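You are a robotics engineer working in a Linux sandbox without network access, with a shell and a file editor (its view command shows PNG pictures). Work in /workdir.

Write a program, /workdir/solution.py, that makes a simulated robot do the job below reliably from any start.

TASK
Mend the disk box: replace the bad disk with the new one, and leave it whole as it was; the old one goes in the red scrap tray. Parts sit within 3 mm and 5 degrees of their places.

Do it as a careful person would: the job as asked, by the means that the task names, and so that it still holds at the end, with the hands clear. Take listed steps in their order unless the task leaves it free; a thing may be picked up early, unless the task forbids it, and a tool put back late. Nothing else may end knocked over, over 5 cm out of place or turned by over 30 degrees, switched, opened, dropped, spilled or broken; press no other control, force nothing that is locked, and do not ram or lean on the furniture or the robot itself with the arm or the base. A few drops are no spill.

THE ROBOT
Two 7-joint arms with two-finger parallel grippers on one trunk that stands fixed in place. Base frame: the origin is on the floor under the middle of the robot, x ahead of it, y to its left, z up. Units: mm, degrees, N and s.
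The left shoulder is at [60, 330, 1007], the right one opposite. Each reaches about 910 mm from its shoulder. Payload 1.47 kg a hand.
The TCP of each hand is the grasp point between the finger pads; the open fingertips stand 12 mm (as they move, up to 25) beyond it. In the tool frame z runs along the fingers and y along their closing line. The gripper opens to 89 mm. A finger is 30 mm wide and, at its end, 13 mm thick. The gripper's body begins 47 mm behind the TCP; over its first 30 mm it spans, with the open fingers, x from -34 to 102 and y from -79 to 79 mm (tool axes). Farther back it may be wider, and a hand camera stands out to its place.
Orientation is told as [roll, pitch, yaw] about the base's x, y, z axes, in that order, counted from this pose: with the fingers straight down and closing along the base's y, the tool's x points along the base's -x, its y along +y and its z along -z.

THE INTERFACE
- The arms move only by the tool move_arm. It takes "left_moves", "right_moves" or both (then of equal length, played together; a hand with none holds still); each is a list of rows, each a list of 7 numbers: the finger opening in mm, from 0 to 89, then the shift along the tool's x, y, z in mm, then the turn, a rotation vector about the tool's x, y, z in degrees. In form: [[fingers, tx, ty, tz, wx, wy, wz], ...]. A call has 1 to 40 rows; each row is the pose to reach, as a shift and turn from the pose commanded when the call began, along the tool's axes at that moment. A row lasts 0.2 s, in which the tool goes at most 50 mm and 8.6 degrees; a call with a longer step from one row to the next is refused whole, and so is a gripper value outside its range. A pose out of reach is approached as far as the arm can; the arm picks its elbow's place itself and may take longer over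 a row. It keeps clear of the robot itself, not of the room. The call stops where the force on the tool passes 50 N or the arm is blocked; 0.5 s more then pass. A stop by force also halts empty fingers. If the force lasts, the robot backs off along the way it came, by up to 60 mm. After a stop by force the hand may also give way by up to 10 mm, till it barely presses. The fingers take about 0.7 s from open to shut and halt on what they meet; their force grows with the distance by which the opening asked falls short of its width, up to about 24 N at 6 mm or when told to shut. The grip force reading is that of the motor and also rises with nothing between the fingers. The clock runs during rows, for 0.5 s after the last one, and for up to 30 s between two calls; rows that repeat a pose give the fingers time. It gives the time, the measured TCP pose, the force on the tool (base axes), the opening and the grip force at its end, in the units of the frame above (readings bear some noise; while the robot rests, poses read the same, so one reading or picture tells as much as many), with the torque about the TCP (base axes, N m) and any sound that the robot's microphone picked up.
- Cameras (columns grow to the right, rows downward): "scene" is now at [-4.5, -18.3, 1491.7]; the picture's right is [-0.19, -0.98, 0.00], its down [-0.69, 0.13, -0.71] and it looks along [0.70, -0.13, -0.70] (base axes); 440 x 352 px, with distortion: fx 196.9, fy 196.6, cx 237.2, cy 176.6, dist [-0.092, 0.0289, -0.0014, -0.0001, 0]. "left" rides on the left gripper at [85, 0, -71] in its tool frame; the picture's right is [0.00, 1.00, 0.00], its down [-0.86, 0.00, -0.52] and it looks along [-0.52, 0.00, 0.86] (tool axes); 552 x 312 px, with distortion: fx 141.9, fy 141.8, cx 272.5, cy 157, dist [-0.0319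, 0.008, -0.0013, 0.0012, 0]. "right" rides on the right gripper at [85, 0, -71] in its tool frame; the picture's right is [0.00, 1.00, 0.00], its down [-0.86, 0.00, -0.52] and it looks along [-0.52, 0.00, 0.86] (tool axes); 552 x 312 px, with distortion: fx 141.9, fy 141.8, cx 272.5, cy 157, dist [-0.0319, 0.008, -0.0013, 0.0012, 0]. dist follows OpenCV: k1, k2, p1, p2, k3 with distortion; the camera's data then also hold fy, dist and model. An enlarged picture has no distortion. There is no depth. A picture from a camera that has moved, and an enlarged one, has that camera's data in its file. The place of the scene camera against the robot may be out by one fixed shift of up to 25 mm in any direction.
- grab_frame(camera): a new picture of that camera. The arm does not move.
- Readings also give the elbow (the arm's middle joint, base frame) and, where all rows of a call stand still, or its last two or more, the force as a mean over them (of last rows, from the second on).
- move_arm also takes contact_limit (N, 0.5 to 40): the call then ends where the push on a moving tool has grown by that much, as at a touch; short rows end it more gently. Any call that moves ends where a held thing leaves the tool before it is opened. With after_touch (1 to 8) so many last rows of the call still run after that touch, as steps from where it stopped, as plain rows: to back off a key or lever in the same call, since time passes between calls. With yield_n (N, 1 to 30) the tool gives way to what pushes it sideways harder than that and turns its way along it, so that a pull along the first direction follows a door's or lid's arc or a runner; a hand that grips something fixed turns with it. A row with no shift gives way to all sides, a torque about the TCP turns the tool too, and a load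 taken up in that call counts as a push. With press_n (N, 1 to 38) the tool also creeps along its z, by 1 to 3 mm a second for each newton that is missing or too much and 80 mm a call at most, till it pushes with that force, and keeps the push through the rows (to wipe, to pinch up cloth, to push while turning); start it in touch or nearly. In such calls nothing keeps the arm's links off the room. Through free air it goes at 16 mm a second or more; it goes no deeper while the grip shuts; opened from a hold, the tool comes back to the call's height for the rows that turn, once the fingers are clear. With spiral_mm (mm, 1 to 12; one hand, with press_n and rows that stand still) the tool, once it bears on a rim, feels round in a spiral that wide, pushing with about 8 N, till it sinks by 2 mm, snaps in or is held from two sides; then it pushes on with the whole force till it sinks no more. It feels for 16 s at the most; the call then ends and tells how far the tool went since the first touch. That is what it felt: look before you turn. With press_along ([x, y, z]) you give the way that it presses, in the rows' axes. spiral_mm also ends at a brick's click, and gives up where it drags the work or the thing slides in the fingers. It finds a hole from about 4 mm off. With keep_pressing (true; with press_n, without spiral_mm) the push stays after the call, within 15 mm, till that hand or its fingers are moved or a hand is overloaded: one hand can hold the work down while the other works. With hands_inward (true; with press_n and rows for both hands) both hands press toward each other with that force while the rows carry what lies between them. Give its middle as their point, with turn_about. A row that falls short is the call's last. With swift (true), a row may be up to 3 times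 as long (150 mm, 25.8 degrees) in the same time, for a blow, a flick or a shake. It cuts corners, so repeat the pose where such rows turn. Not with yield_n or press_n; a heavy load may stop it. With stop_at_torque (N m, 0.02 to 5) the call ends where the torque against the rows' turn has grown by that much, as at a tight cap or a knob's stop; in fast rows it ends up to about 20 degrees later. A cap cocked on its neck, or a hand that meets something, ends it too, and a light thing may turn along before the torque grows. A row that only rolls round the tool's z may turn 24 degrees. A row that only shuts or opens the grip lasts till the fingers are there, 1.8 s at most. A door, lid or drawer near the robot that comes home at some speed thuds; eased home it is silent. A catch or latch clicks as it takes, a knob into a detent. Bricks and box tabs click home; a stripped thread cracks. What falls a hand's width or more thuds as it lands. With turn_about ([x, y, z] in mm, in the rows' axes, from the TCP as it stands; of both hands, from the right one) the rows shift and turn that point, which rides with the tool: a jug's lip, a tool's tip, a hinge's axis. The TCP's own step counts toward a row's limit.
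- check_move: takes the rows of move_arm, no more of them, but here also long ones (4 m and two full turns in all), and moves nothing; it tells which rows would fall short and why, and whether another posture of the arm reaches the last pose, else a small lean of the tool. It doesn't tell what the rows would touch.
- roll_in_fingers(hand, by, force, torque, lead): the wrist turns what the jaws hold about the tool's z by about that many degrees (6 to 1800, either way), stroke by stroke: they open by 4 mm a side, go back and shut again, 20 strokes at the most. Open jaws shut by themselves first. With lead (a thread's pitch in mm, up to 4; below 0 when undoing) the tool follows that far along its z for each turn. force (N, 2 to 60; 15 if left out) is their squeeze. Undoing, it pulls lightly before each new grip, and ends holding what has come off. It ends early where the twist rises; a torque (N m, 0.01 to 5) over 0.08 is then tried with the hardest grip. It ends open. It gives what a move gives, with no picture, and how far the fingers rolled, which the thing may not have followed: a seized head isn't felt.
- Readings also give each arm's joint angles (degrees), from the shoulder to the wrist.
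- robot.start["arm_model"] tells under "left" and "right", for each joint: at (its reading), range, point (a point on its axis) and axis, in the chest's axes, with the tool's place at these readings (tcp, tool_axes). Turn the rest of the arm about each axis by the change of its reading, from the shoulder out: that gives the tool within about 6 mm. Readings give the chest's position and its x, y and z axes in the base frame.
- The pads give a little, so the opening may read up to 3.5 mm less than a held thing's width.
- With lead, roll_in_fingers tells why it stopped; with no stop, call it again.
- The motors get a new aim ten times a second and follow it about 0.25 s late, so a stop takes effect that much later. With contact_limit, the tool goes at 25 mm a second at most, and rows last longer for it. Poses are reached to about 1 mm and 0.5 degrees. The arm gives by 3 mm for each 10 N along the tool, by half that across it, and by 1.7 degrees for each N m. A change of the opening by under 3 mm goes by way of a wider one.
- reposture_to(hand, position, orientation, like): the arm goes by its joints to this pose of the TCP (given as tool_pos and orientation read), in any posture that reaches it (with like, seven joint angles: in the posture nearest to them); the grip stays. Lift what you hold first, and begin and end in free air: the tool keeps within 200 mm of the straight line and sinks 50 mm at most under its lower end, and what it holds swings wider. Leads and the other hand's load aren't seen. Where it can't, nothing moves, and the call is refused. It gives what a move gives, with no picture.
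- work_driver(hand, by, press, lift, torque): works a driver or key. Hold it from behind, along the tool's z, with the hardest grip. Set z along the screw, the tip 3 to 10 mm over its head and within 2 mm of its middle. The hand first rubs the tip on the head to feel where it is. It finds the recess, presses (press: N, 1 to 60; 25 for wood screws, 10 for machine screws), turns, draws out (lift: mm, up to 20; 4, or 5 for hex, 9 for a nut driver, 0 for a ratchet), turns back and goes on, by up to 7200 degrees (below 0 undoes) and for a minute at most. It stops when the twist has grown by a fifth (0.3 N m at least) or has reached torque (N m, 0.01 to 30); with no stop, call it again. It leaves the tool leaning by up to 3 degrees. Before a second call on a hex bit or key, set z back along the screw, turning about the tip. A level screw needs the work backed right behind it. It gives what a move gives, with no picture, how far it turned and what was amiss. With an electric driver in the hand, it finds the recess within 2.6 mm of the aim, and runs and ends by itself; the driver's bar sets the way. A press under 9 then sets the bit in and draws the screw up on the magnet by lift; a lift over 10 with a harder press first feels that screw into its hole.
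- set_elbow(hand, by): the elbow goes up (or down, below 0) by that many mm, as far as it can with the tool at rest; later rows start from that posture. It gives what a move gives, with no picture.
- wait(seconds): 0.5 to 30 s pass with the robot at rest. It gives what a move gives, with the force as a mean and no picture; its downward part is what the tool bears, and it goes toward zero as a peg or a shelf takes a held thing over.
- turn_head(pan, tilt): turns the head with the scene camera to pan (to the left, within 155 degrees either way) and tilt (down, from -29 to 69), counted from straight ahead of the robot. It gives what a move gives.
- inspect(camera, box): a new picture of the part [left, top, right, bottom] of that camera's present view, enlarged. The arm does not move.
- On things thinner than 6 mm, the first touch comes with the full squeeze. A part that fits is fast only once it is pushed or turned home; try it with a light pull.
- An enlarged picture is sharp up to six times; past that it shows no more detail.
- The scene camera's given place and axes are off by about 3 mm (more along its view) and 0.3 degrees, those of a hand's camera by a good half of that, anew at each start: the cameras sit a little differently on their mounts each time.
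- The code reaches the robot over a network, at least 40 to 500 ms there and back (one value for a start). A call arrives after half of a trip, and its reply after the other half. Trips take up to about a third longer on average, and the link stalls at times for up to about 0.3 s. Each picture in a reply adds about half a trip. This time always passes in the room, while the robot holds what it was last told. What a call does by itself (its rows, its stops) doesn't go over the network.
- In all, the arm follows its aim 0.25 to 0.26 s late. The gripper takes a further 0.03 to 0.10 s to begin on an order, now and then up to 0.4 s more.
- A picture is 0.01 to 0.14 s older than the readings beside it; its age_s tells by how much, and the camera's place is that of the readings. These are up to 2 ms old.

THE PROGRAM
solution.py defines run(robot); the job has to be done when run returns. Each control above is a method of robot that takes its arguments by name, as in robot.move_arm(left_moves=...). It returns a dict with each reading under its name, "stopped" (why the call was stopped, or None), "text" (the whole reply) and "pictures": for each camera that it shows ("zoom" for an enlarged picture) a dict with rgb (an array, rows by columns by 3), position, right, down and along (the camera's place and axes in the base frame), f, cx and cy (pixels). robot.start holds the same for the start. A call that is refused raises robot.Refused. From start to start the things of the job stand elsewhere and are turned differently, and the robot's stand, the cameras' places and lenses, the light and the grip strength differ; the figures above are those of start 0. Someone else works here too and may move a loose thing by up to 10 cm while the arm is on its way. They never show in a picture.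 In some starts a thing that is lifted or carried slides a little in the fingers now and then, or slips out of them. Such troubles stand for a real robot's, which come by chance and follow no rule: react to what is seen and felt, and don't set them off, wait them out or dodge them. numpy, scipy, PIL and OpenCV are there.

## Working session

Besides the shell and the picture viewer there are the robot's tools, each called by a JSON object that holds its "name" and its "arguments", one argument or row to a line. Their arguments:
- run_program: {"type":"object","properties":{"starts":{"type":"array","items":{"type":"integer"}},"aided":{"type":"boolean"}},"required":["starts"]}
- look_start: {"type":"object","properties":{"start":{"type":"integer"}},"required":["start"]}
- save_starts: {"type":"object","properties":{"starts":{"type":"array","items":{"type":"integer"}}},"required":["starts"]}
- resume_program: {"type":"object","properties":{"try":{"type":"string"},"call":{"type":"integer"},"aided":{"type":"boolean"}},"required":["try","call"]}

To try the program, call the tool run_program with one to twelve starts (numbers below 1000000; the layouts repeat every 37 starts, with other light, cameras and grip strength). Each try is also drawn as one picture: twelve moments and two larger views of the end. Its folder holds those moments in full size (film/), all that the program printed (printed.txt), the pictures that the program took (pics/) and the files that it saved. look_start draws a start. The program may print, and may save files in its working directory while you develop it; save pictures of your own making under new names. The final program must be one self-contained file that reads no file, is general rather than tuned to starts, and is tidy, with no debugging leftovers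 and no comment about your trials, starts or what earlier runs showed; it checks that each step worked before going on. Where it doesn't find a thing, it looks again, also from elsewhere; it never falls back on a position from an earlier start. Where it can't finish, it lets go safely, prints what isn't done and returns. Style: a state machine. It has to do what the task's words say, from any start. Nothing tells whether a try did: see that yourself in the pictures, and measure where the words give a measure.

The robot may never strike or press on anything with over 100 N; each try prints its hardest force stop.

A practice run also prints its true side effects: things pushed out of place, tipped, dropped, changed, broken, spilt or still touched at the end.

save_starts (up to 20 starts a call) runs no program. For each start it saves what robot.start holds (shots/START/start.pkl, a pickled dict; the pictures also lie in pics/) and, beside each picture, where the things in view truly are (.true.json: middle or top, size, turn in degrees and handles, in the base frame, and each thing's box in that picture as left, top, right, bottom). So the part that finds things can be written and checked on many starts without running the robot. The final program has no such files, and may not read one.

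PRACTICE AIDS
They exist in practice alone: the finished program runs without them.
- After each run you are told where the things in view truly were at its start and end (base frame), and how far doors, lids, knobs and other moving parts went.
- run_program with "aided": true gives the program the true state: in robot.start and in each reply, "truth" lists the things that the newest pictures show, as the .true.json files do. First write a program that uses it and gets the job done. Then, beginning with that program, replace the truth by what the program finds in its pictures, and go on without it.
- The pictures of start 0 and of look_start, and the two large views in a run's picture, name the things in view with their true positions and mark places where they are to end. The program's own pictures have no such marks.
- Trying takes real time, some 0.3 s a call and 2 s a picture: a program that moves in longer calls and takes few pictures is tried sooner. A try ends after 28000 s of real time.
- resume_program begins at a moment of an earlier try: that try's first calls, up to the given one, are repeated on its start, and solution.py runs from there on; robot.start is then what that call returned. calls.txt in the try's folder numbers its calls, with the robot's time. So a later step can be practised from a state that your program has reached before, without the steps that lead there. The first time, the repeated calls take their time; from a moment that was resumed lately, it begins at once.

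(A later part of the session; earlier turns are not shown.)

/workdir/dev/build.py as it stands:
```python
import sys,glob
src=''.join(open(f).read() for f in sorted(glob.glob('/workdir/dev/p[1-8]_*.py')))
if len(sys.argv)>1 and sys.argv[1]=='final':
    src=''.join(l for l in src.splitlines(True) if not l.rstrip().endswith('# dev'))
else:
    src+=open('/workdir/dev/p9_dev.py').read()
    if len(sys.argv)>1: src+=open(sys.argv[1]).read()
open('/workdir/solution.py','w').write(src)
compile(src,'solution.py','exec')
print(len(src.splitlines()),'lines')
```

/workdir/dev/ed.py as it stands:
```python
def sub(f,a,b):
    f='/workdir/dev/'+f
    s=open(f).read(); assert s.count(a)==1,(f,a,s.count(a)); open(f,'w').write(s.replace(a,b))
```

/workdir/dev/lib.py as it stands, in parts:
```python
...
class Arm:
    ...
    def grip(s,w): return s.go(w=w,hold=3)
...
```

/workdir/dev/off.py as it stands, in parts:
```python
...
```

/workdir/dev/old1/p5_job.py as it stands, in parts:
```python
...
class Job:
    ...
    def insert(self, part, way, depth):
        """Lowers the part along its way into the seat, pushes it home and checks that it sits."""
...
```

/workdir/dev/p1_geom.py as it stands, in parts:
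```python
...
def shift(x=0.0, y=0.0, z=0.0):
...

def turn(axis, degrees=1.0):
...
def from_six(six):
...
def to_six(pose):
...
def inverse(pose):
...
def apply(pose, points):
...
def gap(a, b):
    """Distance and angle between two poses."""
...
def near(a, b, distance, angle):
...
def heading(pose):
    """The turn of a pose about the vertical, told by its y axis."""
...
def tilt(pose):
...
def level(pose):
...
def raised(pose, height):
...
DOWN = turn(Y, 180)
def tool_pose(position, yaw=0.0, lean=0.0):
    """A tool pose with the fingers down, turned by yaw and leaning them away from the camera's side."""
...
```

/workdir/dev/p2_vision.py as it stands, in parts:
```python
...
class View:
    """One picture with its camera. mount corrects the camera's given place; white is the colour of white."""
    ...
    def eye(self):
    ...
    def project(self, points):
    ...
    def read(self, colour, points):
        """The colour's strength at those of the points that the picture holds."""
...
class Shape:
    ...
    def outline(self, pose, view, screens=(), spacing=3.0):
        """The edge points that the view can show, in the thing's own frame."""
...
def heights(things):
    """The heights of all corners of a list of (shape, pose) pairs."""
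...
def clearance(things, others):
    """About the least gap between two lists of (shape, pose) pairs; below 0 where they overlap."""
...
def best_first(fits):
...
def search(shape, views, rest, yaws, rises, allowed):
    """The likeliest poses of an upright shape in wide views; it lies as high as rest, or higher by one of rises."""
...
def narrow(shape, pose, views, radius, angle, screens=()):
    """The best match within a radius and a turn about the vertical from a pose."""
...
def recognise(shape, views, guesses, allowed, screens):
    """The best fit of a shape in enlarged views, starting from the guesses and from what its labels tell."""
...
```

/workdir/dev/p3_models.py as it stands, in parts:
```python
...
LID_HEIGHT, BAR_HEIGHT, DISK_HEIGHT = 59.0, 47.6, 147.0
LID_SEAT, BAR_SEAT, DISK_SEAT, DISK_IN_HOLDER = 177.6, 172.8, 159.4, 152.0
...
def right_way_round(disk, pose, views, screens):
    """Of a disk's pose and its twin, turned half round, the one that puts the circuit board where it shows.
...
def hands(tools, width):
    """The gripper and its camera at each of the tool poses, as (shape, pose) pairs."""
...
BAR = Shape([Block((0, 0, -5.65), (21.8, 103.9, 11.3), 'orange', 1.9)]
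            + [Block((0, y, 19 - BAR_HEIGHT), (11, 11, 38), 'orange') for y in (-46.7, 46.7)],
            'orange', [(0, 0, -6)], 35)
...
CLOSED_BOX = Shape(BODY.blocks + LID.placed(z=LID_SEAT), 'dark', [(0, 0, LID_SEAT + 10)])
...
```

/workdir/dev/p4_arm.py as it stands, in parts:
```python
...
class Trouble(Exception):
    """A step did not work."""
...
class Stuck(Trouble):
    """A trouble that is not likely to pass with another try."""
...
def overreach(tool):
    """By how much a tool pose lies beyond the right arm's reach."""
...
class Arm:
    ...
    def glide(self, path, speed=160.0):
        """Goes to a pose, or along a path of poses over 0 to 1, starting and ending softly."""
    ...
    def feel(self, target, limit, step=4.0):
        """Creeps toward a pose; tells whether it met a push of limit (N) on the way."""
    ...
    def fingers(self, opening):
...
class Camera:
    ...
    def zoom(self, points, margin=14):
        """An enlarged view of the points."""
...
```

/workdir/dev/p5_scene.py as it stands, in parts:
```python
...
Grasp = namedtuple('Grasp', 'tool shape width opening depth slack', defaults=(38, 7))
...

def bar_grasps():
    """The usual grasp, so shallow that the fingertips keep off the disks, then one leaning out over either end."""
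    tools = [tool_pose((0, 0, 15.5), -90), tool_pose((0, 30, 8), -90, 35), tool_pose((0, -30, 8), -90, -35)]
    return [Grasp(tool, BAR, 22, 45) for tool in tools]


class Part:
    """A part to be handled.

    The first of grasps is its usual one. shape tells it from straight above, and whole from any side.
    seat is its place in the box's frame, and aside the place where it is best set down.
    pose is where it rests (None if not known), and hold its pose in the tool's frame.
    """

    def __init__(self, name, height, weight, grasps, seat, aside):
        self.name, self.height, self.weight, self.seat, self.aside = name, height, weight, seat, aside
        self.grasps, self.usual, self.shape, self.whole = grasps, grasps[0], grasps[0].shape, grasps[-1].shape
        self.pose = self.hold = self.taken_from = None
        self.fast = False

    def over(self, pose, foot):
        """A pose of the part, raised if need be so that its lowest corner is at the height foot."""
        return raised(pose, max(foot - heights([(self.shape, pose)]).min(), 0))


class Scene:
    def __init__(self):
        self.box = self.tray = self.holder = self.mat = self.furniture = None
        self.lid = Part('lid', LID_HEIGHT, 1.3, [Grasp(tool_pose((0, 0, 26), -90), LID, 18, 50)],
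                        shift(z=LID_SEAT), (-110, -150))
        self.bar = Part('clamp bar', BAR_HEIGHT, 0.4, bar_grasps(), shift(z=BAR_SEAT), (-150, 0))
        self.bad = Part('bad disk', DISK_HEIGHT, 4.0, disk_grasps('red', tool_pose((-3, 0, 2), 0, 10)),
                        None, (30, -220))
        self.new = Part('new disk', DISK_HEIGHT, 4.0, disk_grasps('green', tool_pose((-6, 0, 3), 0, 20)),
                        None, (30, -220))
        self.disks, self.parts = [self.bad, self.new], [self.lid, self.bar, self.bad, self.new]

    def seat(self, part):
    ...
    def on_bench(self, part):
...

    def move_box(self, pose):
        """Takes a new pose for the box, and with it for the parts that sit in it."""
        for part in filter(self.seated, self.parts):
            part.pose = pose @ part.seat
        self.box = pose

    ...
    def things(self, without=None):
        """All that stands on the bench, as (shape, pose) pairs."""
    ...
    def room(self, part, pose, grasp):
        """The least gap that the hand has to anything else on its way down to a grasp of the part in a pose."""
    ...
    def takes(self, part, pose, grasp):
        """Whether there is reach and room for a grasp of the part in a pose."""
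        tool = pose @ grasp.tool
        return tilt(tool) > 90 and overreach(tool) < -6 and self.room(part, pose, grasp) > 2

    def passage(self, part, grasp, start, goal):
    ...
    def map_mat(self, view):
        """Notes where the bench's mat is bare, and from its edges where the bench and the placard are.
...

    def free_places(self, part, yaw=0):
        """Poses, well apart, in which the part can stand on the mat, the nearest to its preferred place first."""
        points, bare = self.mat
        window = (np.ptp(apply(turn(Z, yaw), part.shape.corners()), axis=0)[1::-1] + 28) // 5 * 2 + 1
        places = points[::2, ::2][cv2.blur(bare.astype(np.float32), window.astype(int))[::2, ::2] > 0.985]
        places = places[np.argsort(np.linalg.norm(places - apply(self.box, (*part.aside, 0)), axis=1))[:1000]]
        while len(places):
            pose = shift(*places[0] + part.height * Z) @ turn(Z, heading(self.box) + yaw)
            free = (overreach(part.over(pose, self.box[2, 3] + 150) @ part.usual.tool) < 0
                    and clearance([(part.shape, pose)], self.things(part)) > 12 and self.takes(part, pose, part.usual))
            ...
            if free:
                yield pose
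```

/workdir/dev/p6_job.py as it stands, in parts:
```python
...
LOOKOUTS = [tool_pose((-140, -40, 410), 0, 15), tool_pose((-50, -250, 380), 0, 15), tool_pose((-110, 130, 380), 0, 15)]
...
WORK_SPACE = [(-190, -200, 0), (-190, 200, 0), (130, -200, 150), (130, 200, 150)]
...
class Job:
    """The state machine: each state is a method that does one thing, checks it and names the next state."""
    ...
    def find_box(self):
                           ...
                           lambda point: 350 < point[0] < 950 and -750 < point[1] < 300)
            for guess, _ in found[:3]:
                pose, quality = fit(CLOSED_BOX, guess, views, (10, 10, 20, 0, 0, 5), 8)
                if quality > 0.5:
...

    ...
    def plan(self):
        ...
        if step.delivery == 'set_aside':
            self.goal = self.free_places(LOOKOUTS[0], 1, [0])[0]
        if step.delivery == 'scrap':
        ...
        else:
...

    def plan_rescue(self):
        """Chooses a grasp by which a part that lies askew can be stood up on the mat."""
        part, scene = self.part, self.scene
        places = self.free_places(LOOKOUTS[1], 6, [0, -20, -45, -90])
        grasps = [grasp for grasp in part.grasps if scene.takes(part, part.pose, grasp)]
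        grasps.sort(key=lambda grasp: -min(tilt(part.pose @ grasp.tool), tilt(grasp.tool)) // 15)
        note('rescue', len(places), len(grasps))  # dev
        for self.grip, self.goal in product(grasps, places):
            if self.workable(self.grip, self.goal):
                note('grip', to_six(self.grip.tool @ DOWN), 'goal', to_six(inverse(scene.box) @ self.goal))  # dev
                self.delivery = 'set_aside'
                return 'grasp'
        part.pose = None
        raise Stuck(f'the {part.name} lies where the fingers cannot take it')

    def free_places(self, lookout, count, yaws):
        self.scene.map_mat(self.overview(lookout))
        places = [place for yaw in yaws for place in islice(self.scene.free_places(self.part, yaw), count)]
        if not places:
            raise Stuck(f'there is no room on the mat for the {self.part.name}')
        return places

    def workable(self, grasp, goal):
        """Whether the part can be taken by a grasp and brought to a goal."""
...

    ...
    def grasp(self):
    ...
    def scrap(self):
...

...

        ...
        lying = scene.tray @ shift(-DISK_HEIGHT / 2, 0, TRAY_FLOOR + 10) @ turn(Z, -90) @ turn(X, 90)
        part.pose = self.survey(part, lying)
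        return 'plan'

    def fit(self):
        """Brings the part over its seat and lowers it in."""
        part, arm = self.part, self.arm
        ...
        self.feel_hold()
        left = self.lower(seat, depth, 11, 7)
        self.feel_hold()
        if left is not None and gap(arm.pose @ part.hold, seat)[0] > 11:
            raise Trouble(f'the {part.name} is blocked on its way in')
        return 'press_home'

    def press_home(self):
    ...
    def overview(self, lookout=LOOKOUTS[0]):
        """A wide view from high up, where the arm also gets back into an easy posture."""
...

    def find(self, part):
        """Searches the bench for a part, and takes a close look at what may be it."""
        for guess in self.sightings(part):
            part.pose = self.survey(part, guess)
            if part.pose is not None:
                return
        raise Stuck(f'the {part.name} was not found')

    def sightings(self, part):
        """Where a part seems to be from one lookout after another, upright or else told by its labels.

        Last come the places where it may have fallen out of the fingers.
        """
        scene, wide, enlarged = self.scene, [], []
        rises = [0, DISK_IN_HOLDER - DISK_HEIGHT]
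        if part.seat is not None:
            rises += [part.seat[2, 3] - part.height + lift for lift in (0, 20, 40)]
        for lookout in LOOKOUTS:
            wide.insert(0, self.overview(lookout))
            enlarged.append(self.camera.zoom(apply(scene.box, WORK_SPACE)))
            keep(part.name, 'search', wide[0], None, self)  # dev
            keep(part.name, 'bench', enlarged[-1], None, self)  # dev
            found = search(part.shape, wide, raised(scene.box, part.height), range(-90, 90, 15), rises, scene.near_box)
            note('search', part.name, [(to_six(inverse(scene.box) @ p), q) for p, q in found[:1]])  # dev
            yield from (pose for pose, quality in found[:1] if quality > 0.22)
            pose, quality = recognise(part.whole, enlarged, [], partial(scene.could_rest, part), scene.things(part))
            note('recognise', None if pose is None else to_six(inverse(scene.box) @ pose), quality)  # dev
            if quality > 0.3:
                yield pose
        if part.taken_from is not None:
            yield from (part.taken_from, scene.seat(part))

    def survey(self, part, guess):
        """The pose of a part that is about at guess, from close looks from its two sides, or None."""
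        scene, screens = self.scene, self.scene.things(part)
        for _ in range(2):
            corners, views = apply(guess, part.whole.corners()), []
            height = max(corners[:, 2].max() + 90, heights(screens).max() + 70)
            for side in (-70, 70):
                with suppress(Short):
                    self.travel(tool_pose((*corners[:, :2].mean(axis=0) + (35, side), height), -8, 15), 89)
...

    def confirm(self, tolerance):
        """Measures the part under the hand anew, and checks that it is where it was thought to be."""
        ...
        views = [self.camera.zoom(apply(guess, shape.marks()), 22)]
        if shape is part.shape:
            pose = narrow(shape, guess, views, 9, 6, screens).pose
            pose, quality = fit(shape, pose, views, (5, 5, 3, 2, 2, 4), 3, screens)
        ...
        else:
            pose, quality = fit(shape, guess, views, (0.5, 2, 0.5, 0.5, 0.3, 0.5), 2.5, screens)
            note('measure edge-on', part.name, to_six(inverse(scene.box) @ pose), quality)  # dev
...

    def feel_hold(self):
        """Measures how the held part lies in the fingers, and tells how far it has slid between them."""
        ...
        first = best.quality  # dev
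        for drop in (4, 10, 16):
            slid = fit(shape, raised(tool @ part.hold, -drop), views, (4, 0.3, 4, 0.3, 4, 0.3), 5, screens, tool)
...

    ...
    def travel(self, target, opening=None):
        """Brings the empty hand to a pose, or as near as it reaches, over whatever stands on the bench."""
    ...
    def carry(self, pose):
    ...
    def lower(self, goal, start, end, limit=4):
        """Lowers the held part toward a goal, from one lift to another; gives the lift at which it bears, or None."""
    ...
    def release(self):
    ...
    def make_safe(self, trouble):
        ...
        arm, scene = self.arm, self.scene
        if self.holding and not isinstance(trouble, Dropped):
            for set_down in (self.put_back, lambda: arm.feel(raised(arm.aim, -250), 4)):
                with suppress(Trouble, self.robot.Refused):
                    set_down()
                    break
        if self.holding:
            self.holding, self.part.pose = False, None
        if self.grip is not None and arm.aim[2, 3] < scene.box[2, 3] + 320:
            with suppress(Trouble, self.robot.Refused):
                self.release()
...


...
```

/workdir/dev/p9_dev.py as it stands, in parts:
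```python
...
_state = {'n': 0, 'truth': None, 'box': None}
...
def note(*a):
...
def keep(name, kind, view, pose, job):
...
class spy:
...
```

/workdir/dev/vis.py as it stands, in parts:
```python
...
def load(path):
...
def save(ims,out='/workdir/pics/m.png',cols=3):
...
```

```bash
cd /workdir/dev; cp p*.py old4/; python3 - <<'E'
from ed import sub
f='p5_scene.py'
s=open(f).read()
a=s.index('def bar_grasps():'); b=s.index('class Part:')
s=s[:a]+'''def bar_grasps():
    """The usual grasp, so shallow that the fingertips keep off the disks, then others from all sides.

    Those close across the beam, across a leg either way, or on the beam's top and underside.
    """
    grasps = [Grasp(tool_pose((0, 0, 15.5), -90), BAR, 22, 45)]
    spots = [(shift(0, 38, -6) @ turn(Z, 90), 22, 15), (shift(0, 46.7, -36) @ turn(Z, 90), 11, 17),
             (shift(0, 46.7, -32) @ turn(Z, 0), 11, 21), (shift(6, 0, -5.6) @ turn(X, 90), 11, 25)]
    for (spot, width, back), twin, roll, lean in product(spots, (0, 180), (0, 180), np.arange(0, 360, 22.5)):
        tool = turn(Z, twin) @ spot @ turn(Y, lean) @ turn(Z, roll) @ shift(z=-back)
        if clearance(hands([tool], width + 2), [(BAR, np.eye(4))]) > 0:
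            grasps.append(Grasp(tool, BAR, width, width + 16))
    return grasps


def resting(shape, rotation):
    """The pose in which a shape, so turned, rests on a level plane with its middle over the origin."""
    corners = apply(rotation, shape.corners())
    return shift(*-(corners.min(axis=0) + np.ptp(corners, axis=0) * (0.5, 0.5, 0))) @ rotation


'''+s[b:]
a=s.index('    def free_places(self, part, yaw=0):')
s=s[:a]+'''    def free_places(self, part, lie, grasps):
        """Poses, well apart, in which the part can rest on the mat in a lie and be taken by one of the grasps.

        The nearest to its preferred place comes first.
        """
        points, bare = self.mat
        window = (np.ptp(apply(lie, part.shape.corners()), axis=0)[1::-1] + 28) // 5 * 2 + 1
        places = points[::2, ::2][cv2.blur(bare.astype(np.float32), window.astype(int))[::2, ::2] > 0.985]
        places = places[np.argsort(np.linalg.norm(places - apply(self.box, (*part.aside, 0)), axis=1))[:1000]]
        while len(places):
            pose = shift(*places[0]) @ turn(Z, heading(self.box)) @ lie
            high = part.over(pose, self.box[2, 3] + 150)
            free = (clearance([(part.shape, pose)], self.things(part)) > 12
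                    and any(overreach(high @ grasp.tool) < 0 and self.takes(part, pose, grasp) for grasp in grasps))
            places = places[np.linalg.norm(places - places[0], axis=1) > (25 if free else min(len(grasps), 12))]
            if free:
                yield pose

    def ways_up(self, part):
        """Moves, each a grasp and a place, that stand the part up on the mat, or else lead to one that does."""
        handy, onward = [grasp for grasp in part.grasps if self.takes(part, part.pose, grasp)], [part.usual]
        for lie in part.lies if handy else []:
            places = [place for yaw in (0, -45, -90, 45, 90, 180)
                      for place in islice(self.free_places(part, turn(Z, yaw) @ lie, onward), 5)]
            handy.sort(key=lambda grasp: -min(tilt(part.pose @ grasp.tool), tilt(lie @ grasp.tool)) // 15)
            note('ways up', to_six(lie), len(handy), len(places), len(onward))  # dev
            yield from product(handy, places)
            onward = onward + [grasp for grasp in part.grasps if any(self.takes(part, at, grasp) for at in places)]


'''
open(f,'w').write(s)
sub(f,"""    seat is its place in the box's frame, and aside the place where it is best set down.
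""","""    seat is its place in the box's frame, and aside the place where it is best set down.
    lies are the ways in which it can rest on the bench: upright, then toppled by each of topples.
""")
sub(f,"grasps, seat, aside):","grasps, seat, aside, topples=()):")
sub(f,"""        self.pose = self.hold = self.taken_from = None
""","""        self.lies = [resting(self.shape, rotation) for rotation in (np.eye(4), *topples)]
        self.pose = self.hold = self.taken_from = None
""")
sub(f,"shift(z=BAR_SEAT), (-150, 0))","""shift(z=BAR_SEAT), (-150, 0),
                        [turn(X, 90), turn(X, -90), turn(Y, 180), turn(Y, 82), turn(Y, -82)])""")
sub(f,"""        return tilt(tool) > 90 and overreach(tool) < -6 and self.room(part, pose, grasp) > 2
""","""        return (tilt(tool) > 90 and not 15 < heading(tool) < 150 and overreach(tool) < -6
                and self.room(part, pose, grasp) > 2)
""")
sub(f,'"""Whether there is reach and room for a grasp','"""Whether there is play in the wrist, reach and room for a grasp')

f='p6_job.py'
s=open(f).read()
a=s.index('    def plan_rescue(self):'); b=s.index('    def workable(')
s=s[:a]+'''    def plan_rescue(self):
        """Chooses a move by which a part that lies askew is stood up on the mat, or comes nearer to that."""
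        part, scene = self.part, self.scene
        scene.map_mat(self.overview(LOOKOUTS[1]))
        for self.grip, self.goal in scene.ways_up(part):
            if self.workable(self.grip, self.goal):
                note('grip', to_six(self.grip.tool @ DOWN), 'goal', to_six(inverse(scene.box) @ self.goal))  # dev
                self.delivery, self.tries = 'set_aside', self.tries + 1
                return 'grasp'
        part.pose = None
        raise Stuck(f'the {part.name} lies where the fingers cannot take it')

    def free_place(self):
        part, scene = self.part, self.scene
        scene.map_mat(self.overview())
        for place in scene.free_places(part, part.lies[0], [part.usual]):
            return place
        raise Stuck(f'there is no room on the mat for the {part.name}')

'''+s[b:]
open(f,'w').write(s)
sub(f,"self.goal = self.free_places(LOOKOUTS[0], 1, [0])[0]","self.goal = self.free_place()")
sub(f,"""            found = search(part.shape, wide, raised(scene.box, part.height), range(-90, 90, 15), rises, scene.near_box)
            note('search', part.name, [(to_six(inverse(scene.box) @ p), q) for p, q in found[:1]])  # dev
            yield from (pose for pose, quality in found[:1] if quality > 0.22)
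""","""            found = [search(part.shape, wide, scene.box @ lie, range(-90, 90, 15), rises, scene.near_box)[:1]
                     for lie in part.lies]
            note('search', part.name, [(to_six(inverse(scene.box) @ p), q) for p, q in best_first(sum(found, []))[:2]])  # dev
            yield from (pose for pose, quality in best_first(sum(found, []))[:3] if quality > 0.22)
""")
sub(f,"upright or else told by its labels.","resting or else told by its labels.")
sub(f,"        if shape is part.shape:\n","        if self.grip is part.usual:\n")
sub(f,"(0.5, 2, 0.5, 0.5, 0.3, 0.5), 2.5, screens)","(0.5, 2, 0.5, 0.5, 0.3, 0.5), 2.5, screens, guess @ self.grip.tool)")
sub(f,"for drop in (4, 10, 16):","for drop in (4, 10, 16, 22):")
sub(f,'''        """Brings the part over its seat and lowers it in."""''','''        """Brings the part over its seat and lowers it in. If it slides in ahead of the fingers, it is taken anew."""''')
sub(f,"""        if left is not None and gap(arm.pose @ part.hold, seat)[0] > 11:
            raise Trouble(f'the {part.name} is blocked on its way in')
        return 'press_home'
""","""        if left is None or gap(arm.pose @ part.hold, seat)[0] < 11 and slid < 12:
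            return 'press_home'
        if left > 30:
            raise Trouble(f'the {part.name} is blocked on its way in')
        self.release()
        part.pose = seat
        return 'check'
""")
sub(f,"""        left = self.lower(seat, depth, 11, 7)
        self.feel_hold()
""","""        left = self.lower(seat, depth, 11, 7)
        slid = self.feel_hold()
""")
sub(f,"""        if self.holding and not isinstance(trouble, Dropped):
            for set_down in (self.put_back, lambda: arm.feel(raised(arm.aim, -250), 4)):
                with suppress(Trouble, self.robot.Refused):
                    set_down()
                    break
""","""        for set_down in (self.put_back, lambda: arm.feel(raised(arm.aim, -250), 4)):
            try:
                if self.holding and not isinstance(trouble, Dropped):
                    set_down()
                break
            except (Trouble, self.robot.Refused) as further:
                trouble = further
""")
E
cat > t15.py <<'E'
from off import *
import time
for run in sys.argv[1:]:
    K=pickle.load(open('/workdir/runs/%s/kept.pkl'%run,'rb'))
    K=[k for k in K if k['name']=='clamp bar']
    V=lambda k: View(k['pic'],k['mount'],k['white'])
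    k=[k for k in K if k['kind']=='search'][0]; s=Scene()
    for n,v in k['scene'].items(): setattr(s,n,v)
    for p,q in zip(s.parts,k['poses']): p.pose=q
    part=s.bar
    rises=[0,5]+[part.seat[2,3]-part.height+l for l in (0,20,40)]
    t0=time.time()
    wide=[V(k)]
    found=best_first(f for lie in part.lies for f in search(part.shape,wide,s.box@lie,range(-90,90,15),rises,s.near_box)[:1])
    T=[t for t in k['truth'] if 'clamp' in t['name']]
    print(run,[((np.array(t['centre'])-s.box[:3,3]).round(),t['yaw']+90,t['tilt']) for t in T],'%.0fs'%(time.time()-t0))
    views=[V(k) for k in K if k['kind']=='survey'][:2]
    for p,q in found[:3]:
        line='    %s %.2f'%(to_six(inverse(s.box)@p).round(),q)
        if views:
            sc=s.things(part)
            pose,ql=recognise(part.whole,views,[p,narrow(part.whole,p,views,15,10,sc).pose],partial(s.could_rest,part),sc)
            line+=' -> %s %.2f'%(None if pose is None else to_six(inverse(s.box)@pose),ql)
        print(line)
E
python3 -c "
from off import *
import time; t=time.time(); g=bar_grasps(); print(len(g),time.time()-t)"; python3 t15.py 025_start338 026_start373 027_start{377,378,380,381,408,410,413}
```

```text
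151 0.23119831085205078
025_start338 [(array([-107.,    0.,   24.]), 0.0, 180)] 8s
    [-108.   -2.    5.    0.  180.   -0.] 0.38 -> [-106.1    0.6    0.1   -0.7 -179.7    0. ] 0.88
    [-116.   -2.   48.    0.    0.   -0.] 0.27 -> None 0.00
    [-118.    1.   17.   -1.  -82.   -2.] 0.22 -> [-116.9    1.2   28.6    5.   -61.8   -1.1] 0.40
026_start373 [(array([-146.,    3.,    9.]), -8.0, 82)] 9s
    [-124.   -0.   12.    6.   82.   -7.] 0.54 -> [-124.1    0.1   18.2    4.9   70.8   -7.4] 0.60
    [-166.  -49.   57.   89.  -15.  -15.] 0.36 -> [-162.3  -48.8   42.9   92.9   -3.3   -9.3] 0.28
    [-144.   -2.   48.    0.    0.   -7.] 0.33 -> [-129.8    0.8   25.6    4.7   49.9   -6.8] 0.46
027_start377 [(array([-144.,   10.,    9.]), -12.0, 82)] 10s
    [-122.    4.   17.    9.   82.  -11.] 0.56 -> [-119.7    4.8   15.4    7.4   74.1  -10.9] 0.65
    [-164.  -41.   57.   89.  -16.  -16.] 0.35 -> None 0.00
    [-139.    6.   48.    0.    0.  -11.] 0.31 -> [-125.1    5.7   25.4    6.6   58.2  -10.7] 0.62
027_start378 [(array([-16.,   0., 147.]), -2.0, 0)] 4s
    [-15.  -1. 173.   0.   0.  -2.] 0.40 -> [-15.3   0.4 173.5  -0.9   0.4  -1.9] 0.64
    [ -1.  -2. 158.  -0.  82.   0.] 0.34 -> None 0.00
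    [-16.   0. 158.  -1. -82.  -2.] 0.32 -> [-19.    0.7 167.6   0.2 -51.4  -1.4] 0.40
027_start380 [(array([-81., -19.,  23.]), -2.0, 180)] 8s
    [-83. -21.   0.   3. 180.  -0.] 0.32 -> [-81.1 -19.    0.2   2.7 179.9   0.5] 0.91
    [-93. -19.  17.  -1. -82.  -2.] 0.21 -> [-87.4 -19.   17.    1.4 -53.2  -2. ] 0.62
    [-91. -21.  48.   0.   0.  -4.] 0.20 -> None 0.00
027_start381 [(array([-115.,    3.,   23.]), 1.0, 0)] 5s
    [-117.   -0.   53.    0.    0.    0.] 0.46 -> [-115.     1.8   48.2    0.1    0.7    0.5] 0.92
    [-111.    1.    5.   -3.  180.    0.] 0.40 -> [-115.     1.9   36.5    0.5 -179.3    0.8] 0.60
    [-118.    2.   17.    0.  -82.    0.] 0.24 -> [-117.4    1.6   47.7    2.1  -25.9    0.5] 0.76
027_start408 [(array([-162.,    3.,    9.]), -3.0, 82)] 9s
    [-187.    0.   17.   -1.  -82.   -2.] 0.58 -> [-185.4    2.1   12.5   -0.8  -82.3   -2.8] 0.88
    [-177.    1.    0.    3.  180.   -0.] 0.37 -> [-173.8    3.6  -13.9   -2.8 -172.3   -4.3] 0.38
    [-179.    1.   48.    0.    0.   -2.] 0.36 -> [-179.     2.3   39.1    1.7    0.4   -2.1] 0.31
027_start410 [(array([-149.,    5.,   25.]), 3.0, 180)] 7s
    [-150.    5.    0.   -3.  180.    0.] 0.39 -> [-148.2    4.8    0.9   -5.3  179.8    0.6] 0.85
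    [-157.    4.   53.    0.    0.    4.] 0.31 -> None 0.00
    [-182.    4.  138.    3.  -82.    3.] 0.19 -> [-171.5   -7.5   82.4   29.8  -84.8  -16.1] 0.23
027_start413 [(array([-148.,  -30.,   25.]), -10.0, 0)] 4s
    [-150.  -28.   48.    0.    0.   -9.] 0.50 -> [-148.8  -29.3   47.5   -0.1    0.3  -10.1] 0.92
    [-147.  -30.    5.   14.  179.   -0.] 0.48 -> [-148.6  -29.2   36.2   15.5  177.8    0.9] 0.64
    [-153.  -28.   17.   -6.  -82.   -7.] 0.25 -> [-153.3  -28.8   46.3   -0.6  -49.7  -10.1] 0.53
```

```bash
cd /workdir/dev; python3 - <<'E'
from off import *
from PIL import Image
ims=[]
for run,six in (('027_start377',[-119.7,4.8,15.4,7.4,74.1,-10.9]),('027_start408',[-185.4,2.1,12.5,-0.8,-82.3,-2.8])):
    K=pickle.load(open('/workdir/runs/%s/kept.pkl'%run,'rb'))
    row=[]
    for k in [k for k in K if k['name']=='clamp bar' and k['kind']=='survey'][:2]:
        v=View(k['pic'],k['mount'],k['white'])
        p=k['box']@from_six(np.array(six))
        im=np.asarray(k['pic']['rgb']).astype(np.uint8).copy()
        im=cv2.resize(im,None,fx=2,fy=2)
        px=v.project(apply(p,BAR.outline(p,v).points))*2+0.5
        for x,y in px: cv2.circle(im,(int(x),int(y)),1,(0,0,255),-1)
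        c=px.mean(0).astype(int); im=cv2.copyMakeBorder(im,300,300,300,300,0)[c[1]+300-170:c[1]+300+170,c[0]+300-280:c[0]+300+280]
        row.append(im)
    ims.append(np.hstack(row))
Image.fromarray(np.vstack(ims)).save('/tmp/m.png')
E
```

```text
(no output)
```

View /tmp/m.png

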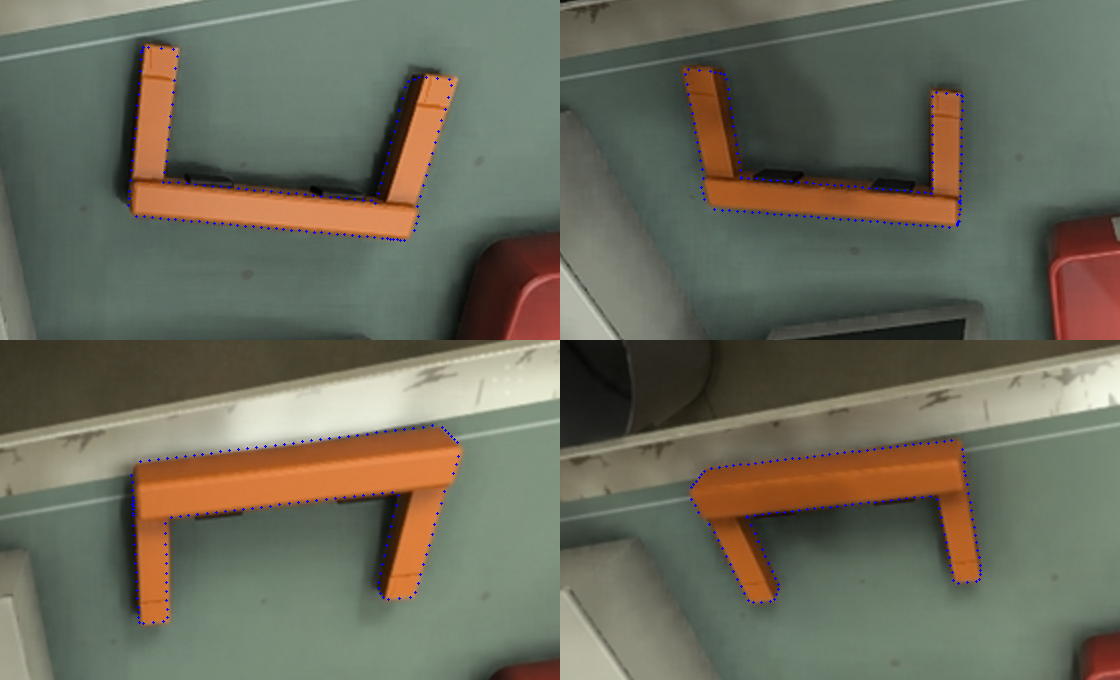

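```bash
cd /workdir/dev; cat > t16.py <<'E'
from off import *
import off
old=View.channel
def chan(self,colour):
    if colour=='orange' and MODE and 'o%s'%MODE not in self.channels:
        rgb = cv2.GaussianBlur(self.rgb, (0, 0), 0.7)
        r, g, b = np.moveaxis(rgb / np.percentile(rgb.mean(axis=2), 97), 2, 0)
        m=np.clip(np.minimum(r-g,g-b),0,None)
        self.channels['o%s'%MODE]={1:lambda:4*m/(r+0.15),2:lambda:4*m/np.sqrt(r+0.05),3:lambda:np.clip(4*m/(r+0.1),0,0.7)}[MODE]().astype(np.float32)
    return self.channels['o%s'%MODE] if colour=='orange' and MODE else old(self,colour)
View.channel=chan
cases={'025_start338':[-108,-2,5,0,180,0],'026_start373':[-124,0,12,6,82,-7],'027_start377':[-122,4,17,9,82,-11],'027_start378':[-15,-1,173,0,0,-2],'027_start380':[-83,-21,0,3,180,0],'027_start381':[-117,0,53,0,0,0],'027_start408':[-187,0,17,-1,-82,-2],'027_start410':[-150,5,0,-3,180,0],'027_start413':[-150,-28,48,0,0,-9]}
for run,six in cases.items():
    K=[k for k in pickle.load(open('/workdir/runs/%s/kept.pkl'%run,'rb')) if k['name']=='clamp bar' and k['kind']=='survey'][:2]
    k=K[0]; s=Scene()
    for n,v in k['scene'].items(): setattr(s,n,v)
    for p,q in zip(s.parts,k['poses']): p.pose=q
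    views=[View(k['pic'],k['mount'],k['white']) for k in K]; sc=s.things(s.bar); p=s.box@from_six(np.array(six,float))
    line=run[-3:]
    for MODE in (0,1,2,3):
        pose,q=recognise(BAR,views,[p,narrow(BAR,p,views,15,10,sc).pose],partial(s.could_rest,s.bar),sc)
        line+=' | tilt %5.1f low %5.1f q %.2f'%(tilt(pose),heights([(BAR,pose)]).min()-s.box[2,3],q)
    print(line)
E
python3 t16.py
```

```text
338 | tilt 179.7 low   0.0 q 0.89 | tilt 179.5 low   0.3 q 0.82 | tilt 179.6 low   0.3 q 0.82 | tilt 179.4 low   0.5 q 0.78
373 | tilt  71.0 low  -2.8 q 0.61 | tilt  82.5 low  -0.2 q 0.79 | tilt  82.4 low  -0.5 q 0.77 | tilt  82.8 low   0.1 q 0.72
377 | tilt  74.4 low  -3.1 q 0.64 | tilt  82.8 low  -1.1 q 0.74 | tilt  77.1 low  -2.2 q 0.69 | tilt  83.4 low  -1.6 q 0.69
378 | tilt   1.0 low 125.1 q 0.64 | tilt   1.4 low 125.0 q 0.62 | tilt   0.2 low 125.7 q 0.66 | tilt   0.2 low 126.6 q 0.51
380 | tilt 179.7 low  -0.1 q 0.91 | tilt 179.2 low   3.4 q 0.79 | tilt 179.4 low   2.3 q 0.81 | tilt 178.8 low   4.1 q 0.70
381 | tilt   0.6 low   0.5 q 0.93 | tilt   0.9 low   1.2 q 0.80 | tilt   0.7 low   1.1 q 0.90 | tilt   1.2 low   1.2 q 0.75
408 | tilt  82.3 low  -0.8 q 0.88 | tilt  80.7 low  -0.5 q 0.83 | tilt  81.0 low  -0.2 q 0.89 | tilt  80.4 low  -0.3 q 0.70
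410 | tilt 179.6 low   0.5 q 0.85 | tilt 179.3 low   1.7 q 0.89 | tilt 179.6 low   1.5 q 0.92 | tilt 179.1 low   1.8 q 0.81
413 | tilt   0.4 low  -0.4 q 0.92 | tilt   1.1 low   0.4 q 0.81 | tilt   0.9 low   0.2 q 0.89 | tilt   1.7 low   0.1 q 0.73
```

```bash
cd /workdir/dev; python3 - <<'E'
from ed import sub
f='p6_job.py'
s=open(f).read()
a=s.index('    def find(self, part):'); b=s.index('    def confirm(')
s=s[:a]+'''    def find(self, part):
        """Searches the bench for a part, and takes a close look at what may be it."""
        for guesses in self.sightings(part):
            part.pose = self.survey(part, guesses)
            if part.pose is not None:
                return
        raise Stuck(f'the {part.name} was not found')

    def sightings(self, part):
        """Lists of poses that a part seems to have, from one lookout after another, by its lies or by its labels.

        Last come the places where it may have fallen out of the fingers.
        """
        scene, wide, enlarged = self.scene, [], []
        rises = [0, DISK_IN_HOLDER - DISK_HEIGHT]
        if part.seat is not None:
            rises += [part.seat[2, 3] - part.height + lift for lift in (0, 20, 40)]
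        for lookout in LOOKOUTS:
            wide.insert(0, self.overview(lookout))
            enlarged.append(self.camera.zoom(apply(scene.box, WORK_SPACE)))
            keep(part.name, 'search', wide[0], None, self)  # dev
            keep(part.name, 'bench', enlarged[-1], None, self)  # dev
            found = best_first(search(part.shape, wide, scene.box @ lie, range(-90, 90, 15), rises, scene.near_box)[0]
                               for lie in part.lies)
            note('search', part.name, [(to_six(inverse(scene.box) @ p), q) for p, q in found[:2] if q])  # dev
            if found[0].quality > 0.22:
                yield [pose for pose, quality in found if quality > 0.15]
            pose, quality = recognise(part.whole, enlarged, [], partial(scene.could_rest, part), scene.things(part))
            note('recognise', None if pose is None else to_six(inverse(scene.box) @ pose), quality)  # dev
            if quality > 0.3:
                yield [pose]
        if part.taken_from is not None:
            yield from ([part.taken_from], [scene.seat(part)])

    def survey(self, part, guesses):
        """The pose of a part that is about at the first of the guesses, from close looks from two sides, or None."""
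        scene, screens = self.scene, self.scene.things(part)
        for _ in range(2):
            corners, views = apply(guesses[0], part.whole.corners()), []
            height = max(corners[:, 2].max() + 90, heights(screens).max() + 70)
            for side in (-70, 70):
                with suppress(Short):
                    self.travel(tool_pose((*corners[:, :2].mean(axis=0) + (35, side), height), -8, 15), 89)
                views.append(self.camera.zoom(corners, 22))
                keep(part.name, 'survey', views[-1], guesses[0], self)  # dev
            guesses = guesses + [narrow(part.whole, guess, views, 15, 10, screens).pose for guess in guesses]
            pose, quality = recognise(part.whole, views, guesses, partial(scene.could_rest, part), screens)
            note('survey', part.name, None if pose is None else to_six(inverse(scene.box) @ pose), quality)  # dev
            if quality < 0.5:
                return None
            if abs(apply(pose, part.whole.corners()).mean(axis=0) - corners.mean(axis=0)).max() < 15:
                break
            guesses = [pose]
        if part in scene.disks:
            return fit(part.whole, right_way_round(part.whole, pose, views, screens), views, [4] * 6, 2, screens).pose
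        rest = scene.settled(part, pose)
        rested = fit(part.whole, rest, views, (4, 4, 0, 0, 0, 4), 3, screens, shift(*rest[:3, 3]))
        note('rested', to_six(inverse(scene.box) @ rested.pose), rested.quality)  # dev
        return rested.pose if near(rest, pose, 12, 15) and rested.quality > quality - 0.12 else pose

'''+s[b:]
open(f,'w').write(s)
sub(f,"self.survey(part, lying)","self.survey(part, [lying])")
sub(f,"""            for guess, _ in found[:3]:
                pose, quality = fit(CLOSED_BOX""","""            for guess, _ in found[:3]:
                pose, quality = fit(CLOSED_BOX""")
sub('p5_scene.py','''    def move_box(self, pose):''','''    def settled(self, part, pose):
        """The nearest pose in which the part rests on the bench in one of its lies."""
        lie = max(part.lies, key=lambda lie: lie[2, :3] @ pose[2, :3])
        foot = level(pose @ inverse(lie))
        return raised(foot, (self.box - foot)[2, 3]) @ lie

    def move_box(self, pose):''')
E
grep -n "search(" p*.py | cut -c1-150
```

```text
p2_vision.py:326:def search(shape, views, rest, yaws, rises, allowed):
p6_job.py:69:            found = search(CLOSED_BOX, views, shift(z=750), range(-40, 41, 10), range(-90, 91, 15),
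p6_job.py:358:            for guess, _ in search(TRAY, [view], scene.box, range(-90, 90, 15), [0], scene.near_box)[:1]:
p6_job.py:387:            found = best_first(search(part.shape, wide, scene.box @ lie, range(-90, 90, 15), rises, scene.near_box)[0]
```

```bash
cd /workdir/dev; python3 - <<'E'
from ed import sub
f='p6_job.py'
sub(f,"""            found = best_first(search(part.shape, wide, scene.box @ lie, range(-90, 90, 15), rises, scene.near_box)[0]
                               for lie in part.lies)
""","""            found = [search(part.shape, wide, scene.box @ lie, range(-90, 90, 15), rises, scene.near_box)
                     for lie in part.lies]
            found = best_first(fits[0] for fits in found if fits)
""")
sub(f,"if found[0].quality > 0.22:","if found and found[0].quality > 0.22:")
E
cat > x_bar.py <<'E'


def _rng(robot):
    return np.random.default_rng(int(np.asarray(robot.start['pictures']['scene']['rgb']).astype(np.int64).sum()))


class Topple(Job):
    """Topples the parked bar twice, and lets the job put it back."""
    count = 0

    def plan(self):
        scene, arm, rng = self.scene, self.arm, self.rng
        if len(self.steps) == 4:
            self.steps = self.steps[2:3]
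        part = self.part
        if len(self.steps) == 1 and part.pose is not None and scene.on_bench(part) and self.count < 2 and scene.room(part, part.pose, part.usual) > 0:
            self.count += 1
            self.tries = 0
            self.grip, self.delivery = part.usual, 'set_aside'
            self.grasp()
            arm.glide(raised(arm.aim, 170))
            pose = scene.box @ shift(rng.uniform(-150, -130), rng.uniform(-15, 25), 47.6 + rng.uniform(15, 90)) @ turn(Z, rng.uniform(-15, 15)) @ turn(Y, -rng.uniform(5, 25))
            if rng.random() < 0.5: pose = scene.box @ shift(-150, 0, 47.6 + rng.uniform(60, 130)) @ turn(Y, -rng.uniform(0, 6))
            self.carry(pose)
            arm.fingers(45)
            note('FORCED DROP', '[0]')
            self.holding, part.pose = False, None
            arm.glide(raised(arm.aim, 100))
        return Job.plan(self)


def run(robot):
    robot = spy(robot)
    job = _state['job'] = Topple(robot)
    job.rng = _rng(robot)
    job.run()
E
python3 build.py x_bar.py
```

```text
1613 lines
```

{"name": "run_program", "arguments": {
  "starts": [414,415,416,417,418,444],
  "aided": true
}}

```text
start 414: the program ran to its end; ended at 829 s after 308 calls; force stops 0; side effects: none; picture: runs/028_start414/film.png
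truly, at the start (base frame, mm): new disk middle [725.0, -315.0, 818.0], turned -90.0 degrees; disk box lid middle [675.0, -180.0, 897.0], turned -90.0 degrees; scrap tray top [665.0, -22.0, 744.0], turned -90.0 degrees
truly, at the end (base frame, mm): good disk middle [675.0, -156.0, 826.0], turned -90.0 degrees; new disk middle [725.0, -315.0, 818.0], turned -90.0 degrees; orange clamp bar middle [529.0, -179.0, 749.0], turned -90.0 degrees; disk box lid middle [570.0, -330.0, 778.0], turned -90.0 degrees; bad disk middle [675.0, -204.0, 826.0], turned -90.0 degrees; scrap tray top [665.0, -22.0, 744.0], turned -90.0 degrees; disk box middle [675.0, -180.0, 806.0], turned -90.0 degrees
Trouble in trying to put the clamp bar back: the part slipped out of the fingers.
Trouble in trying to put the clamp bar back: the arm fell short of its aim.
Not done: put the clamp bar back.

start 415: the program ran to its end; ended at 727 s after 310 calls; force stops 0; side effects: none; picture: runs/028_start415/film.png
truly, at the start (base frame, mm): new disk middle [725.0, -315.0, 818.0], turned -90.0 degrees; disk box lid middle [675.0, -180.0, 897.0], turned -90.0 degrees; scrap tray top [665.0, -22.0, 744.0], turned -90.0 degrees; disk box middle [675.0, -180.0, 806.0], turned -90.0 degrees
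truly, at the end (base frame, mm): good disk middle [675.0, -156.0, 826.0], turned -90.0 degrees; new disk middle [725.0, -315.0, 818.0], turned -90.0 degrees; orange clamp bar middle [529.0, -179.0, 749.0], turned -90.0 degrees; disk box lid middle [571.0, -331.0, 778.0], turned -90.0 degrees; bad disk middle [675.0, -204.0, 826.0], turned -90.0 degrees; scrap tray top [665.0, -22.0, 744.0], turned -90.0 degrees; disk box middle [675.0, -180.0, 806.0], turned -90.0 degrees
Trouble in trying to put the clamp bar back: the arm fell short of its aim.
Trouble in trying to put the clamp bar back: the arm fell short of its aim.
Trouble in trying to put the clamp bar back: the arm fell short of its aim.
Trouble in trying to put the clamp bar back: the arm fell short of its aim.
Not done: put the clamp bar back.

start 416: the program ran to its end; ended at 990 s after 432 calls; force stops 0; side effects: none; picture: runs/028_start416/film.png
truly, at the start (base frame, mm): new disk middle [725.0, -365.0, 818.0], turned -90.0 degrees; disk box lid middle [675.0, -230.0, 897.0], turned -90.0 degrees; scrap tray top [665.0, -72.0, 744.0], turned -90.0 degrees; disk box middle [675.0, -230.0, 806.0], turned -90.0 degrees
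truly, at the end (base frame, mm): good disk middle [675.0, -206.0, 826.0], turned -90.0 degrees; new disk middle [725.0, -365.0, 818.0], turned -90.0 degrees; orange clamp bar middle [533.0, -134.0, 749.0], turned -90.0 degrees; disk box lid middle [570.0, -380.0, 778.0], turned -90.0 degrees; bad disk middle [675.0, -254.0, 826.0], turned -90.0 degrees; scrap tray top [665.0, -72.0, 744.0], turned -90.0 degrees; disk box middle [675.0, -230.0, 806.0], turned -90.0 degrees
Trouble in trying to put the clamp bar back: the arm was stopped on its way.
Trouble in trying to put the clamp bar back: row 1 steps farther than a row can; nothing moved.
Trouble in trying to put the clamp bar back: the clamp bar did not touch the bench.
Trouble in trying to put the clamp bar back: the clamp bar did not touch the bench.
Trouble in trying to put the clamp bar back: the clamp bar did not touch the bench.
Trouble in trying to put the clamp bar back: the clamp bar did not touch the bench.
Not done: put the clamp bar back.

start 417: the program ran to its end; ended at 744 s after 847 calls; force stops 0; side effects: none; picture: runs/028_start417/film.png
truly, at the start (base frame, mm): new disk middle [725.0, -415.0, 818.0], turned -90.0 degrees; disk box lid middle [675.0, -280.0, 897.0], turned -90.0 degrees; scrap tray top [665.0, -122.0, 744.0], turned -90.0 degrees
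truly, at the end (base frame, mm): good disk middle [675.0, -256.0, 826.0], turned -90.0 degrees; new disk middle [725.0, -415.0, 818.0], turned -90.0 degrees; orange clamp bar middle [524.0, -280.0, 764.0], turned 90.0 degrees; disk box lid middle [569.0, -430.0, 778.0], turned -90.0 degrees; bad disk middle [675.0, -304.0, 826.0], turned -90.0 degrees; scrap tray top [665.0, -122.0, 744.0], turned -90.0 degrees; disk box middle [675.0, -280.0, 806.0], turned -90.0 degrees; red scrap tray middle [665.0, -122.0, 760.0], turned -90.0 degrees; green lead middle [625.0, 8.0, 743.0]; leaflet middle [896.0, -320.0, 873.0], turned -90.0 degrees
Trouble in trying to put the clamp bar back: the arm fell short of its aim.
Trouble in trying to put the clamp bar back: the arm fell short of its aim.
Trouble in trying to put the clamp bar back: the arm fell short of its aim.
Trouble in trying to put the clamp bar back: the arm fell short of its aim.
Not done: put the clamp bar back.

start 418: the program ran to its end; ended at 420 s after 171 calls; force stops 0; side effects: none; picture: runs/028_start418/film.png
truly, at the start (base frame, mm): new disk middle [725.0, -365.0, 818.0], turned -90.0 degrees; disk box lid middle [675.0, -230.0, 897.0], turned -90.0 degrees; scrap tray top [665.0, -72.0, 744.0], turned -90.0 degrees; green lead middle [625.0, 58.0, 743.0]; yellow lead middle [625.0, 150.0, 743.0]; red scrap tray middle [665.0, -72.0, 760.0], turned -90.0 degrees
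truly, at the end (base frame, mm): good disk middle [675.0, -206.0, 826.0], turned -90.0 degrees; new disk middle [725.0, -365.0, 818.0], turned -90.0 degrees; orange clamp bar middle [522.0, -230.0, 764.0], turned 90.0 degrees; disk box lid middle [570.0, -380.0, 778.0], turned -90.0 degrees; bad disk middle [675.0, -254.0, 826.0], turned -90.0 degrees; scrap tray top [665.0, -72.0, 744.0], turned -90.0 degrees; disk box middle [675.0, -230.0, 806.0], turned -90.0 degrees; red scrap tray middle [665.0, -72.0, 760.0], turned -90.0 degrees; green lead middle [625.0, 58.0, 743.0]; leaflet middle [896.0, -258.0, 873.0], turned -92.0 degrees
Trouble in trying to put the clamp bar back: the arm fell short of its aim.
Trouble in trying to put the clamp bar back: the clamp bar lies where the fingers cannot take it.
Trouble in trying to put the clamp bar back: the clamp bar was not found.
Trouble in trying to put the clamp bar back: the clamp bar was not found.
Not done: put the clamp bar back.

start 444: the program ran to its end; ended at 827 s after 380 calls; force stops 0; side effects: none; picture: runs/028_start444/film.png
truly, at the start (base frame, mm): new disk middle [725.0, -315.0, 818.0], turned -90.0 degrees; disk box lid middle [675.0, -180.0, 897.0], turned -90.0 degrees; scrap tray top [665.0, -22.0, 744.0], turned -90.0 degrees; disk box middle [675.0, -180.0, 806.0], turned -90.0 degrees
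truly, at the end (base frame, mm): good disk middle [675.0, -156.0, 826.0], turned -90.0 degrees; new disk middle [725.0, -315.0, 818.0], turned -90.0 degrees; orange clamp bar middle [675.0, -180.0, 889.0], turned -90.0 degrees; disk box lid middle [569.0, -329.0, 778.0], turned -90.0 degrees; bad disk middle [675.0, -204.0, 826.0], turned -90.0 degrees; scrap tray top [665.0, -22.0, 744.0], turned -90.0 degrees; disk box middle [675.0, -180.0, 806.0], turned -90.0 degrees
Trouble in trying to put the clamp bar back: the clamp bar did not touch the bench.
Trouble in trying to put the clamp bar back: the clamp bar did not touch the bench.
The disk box is mended.
```

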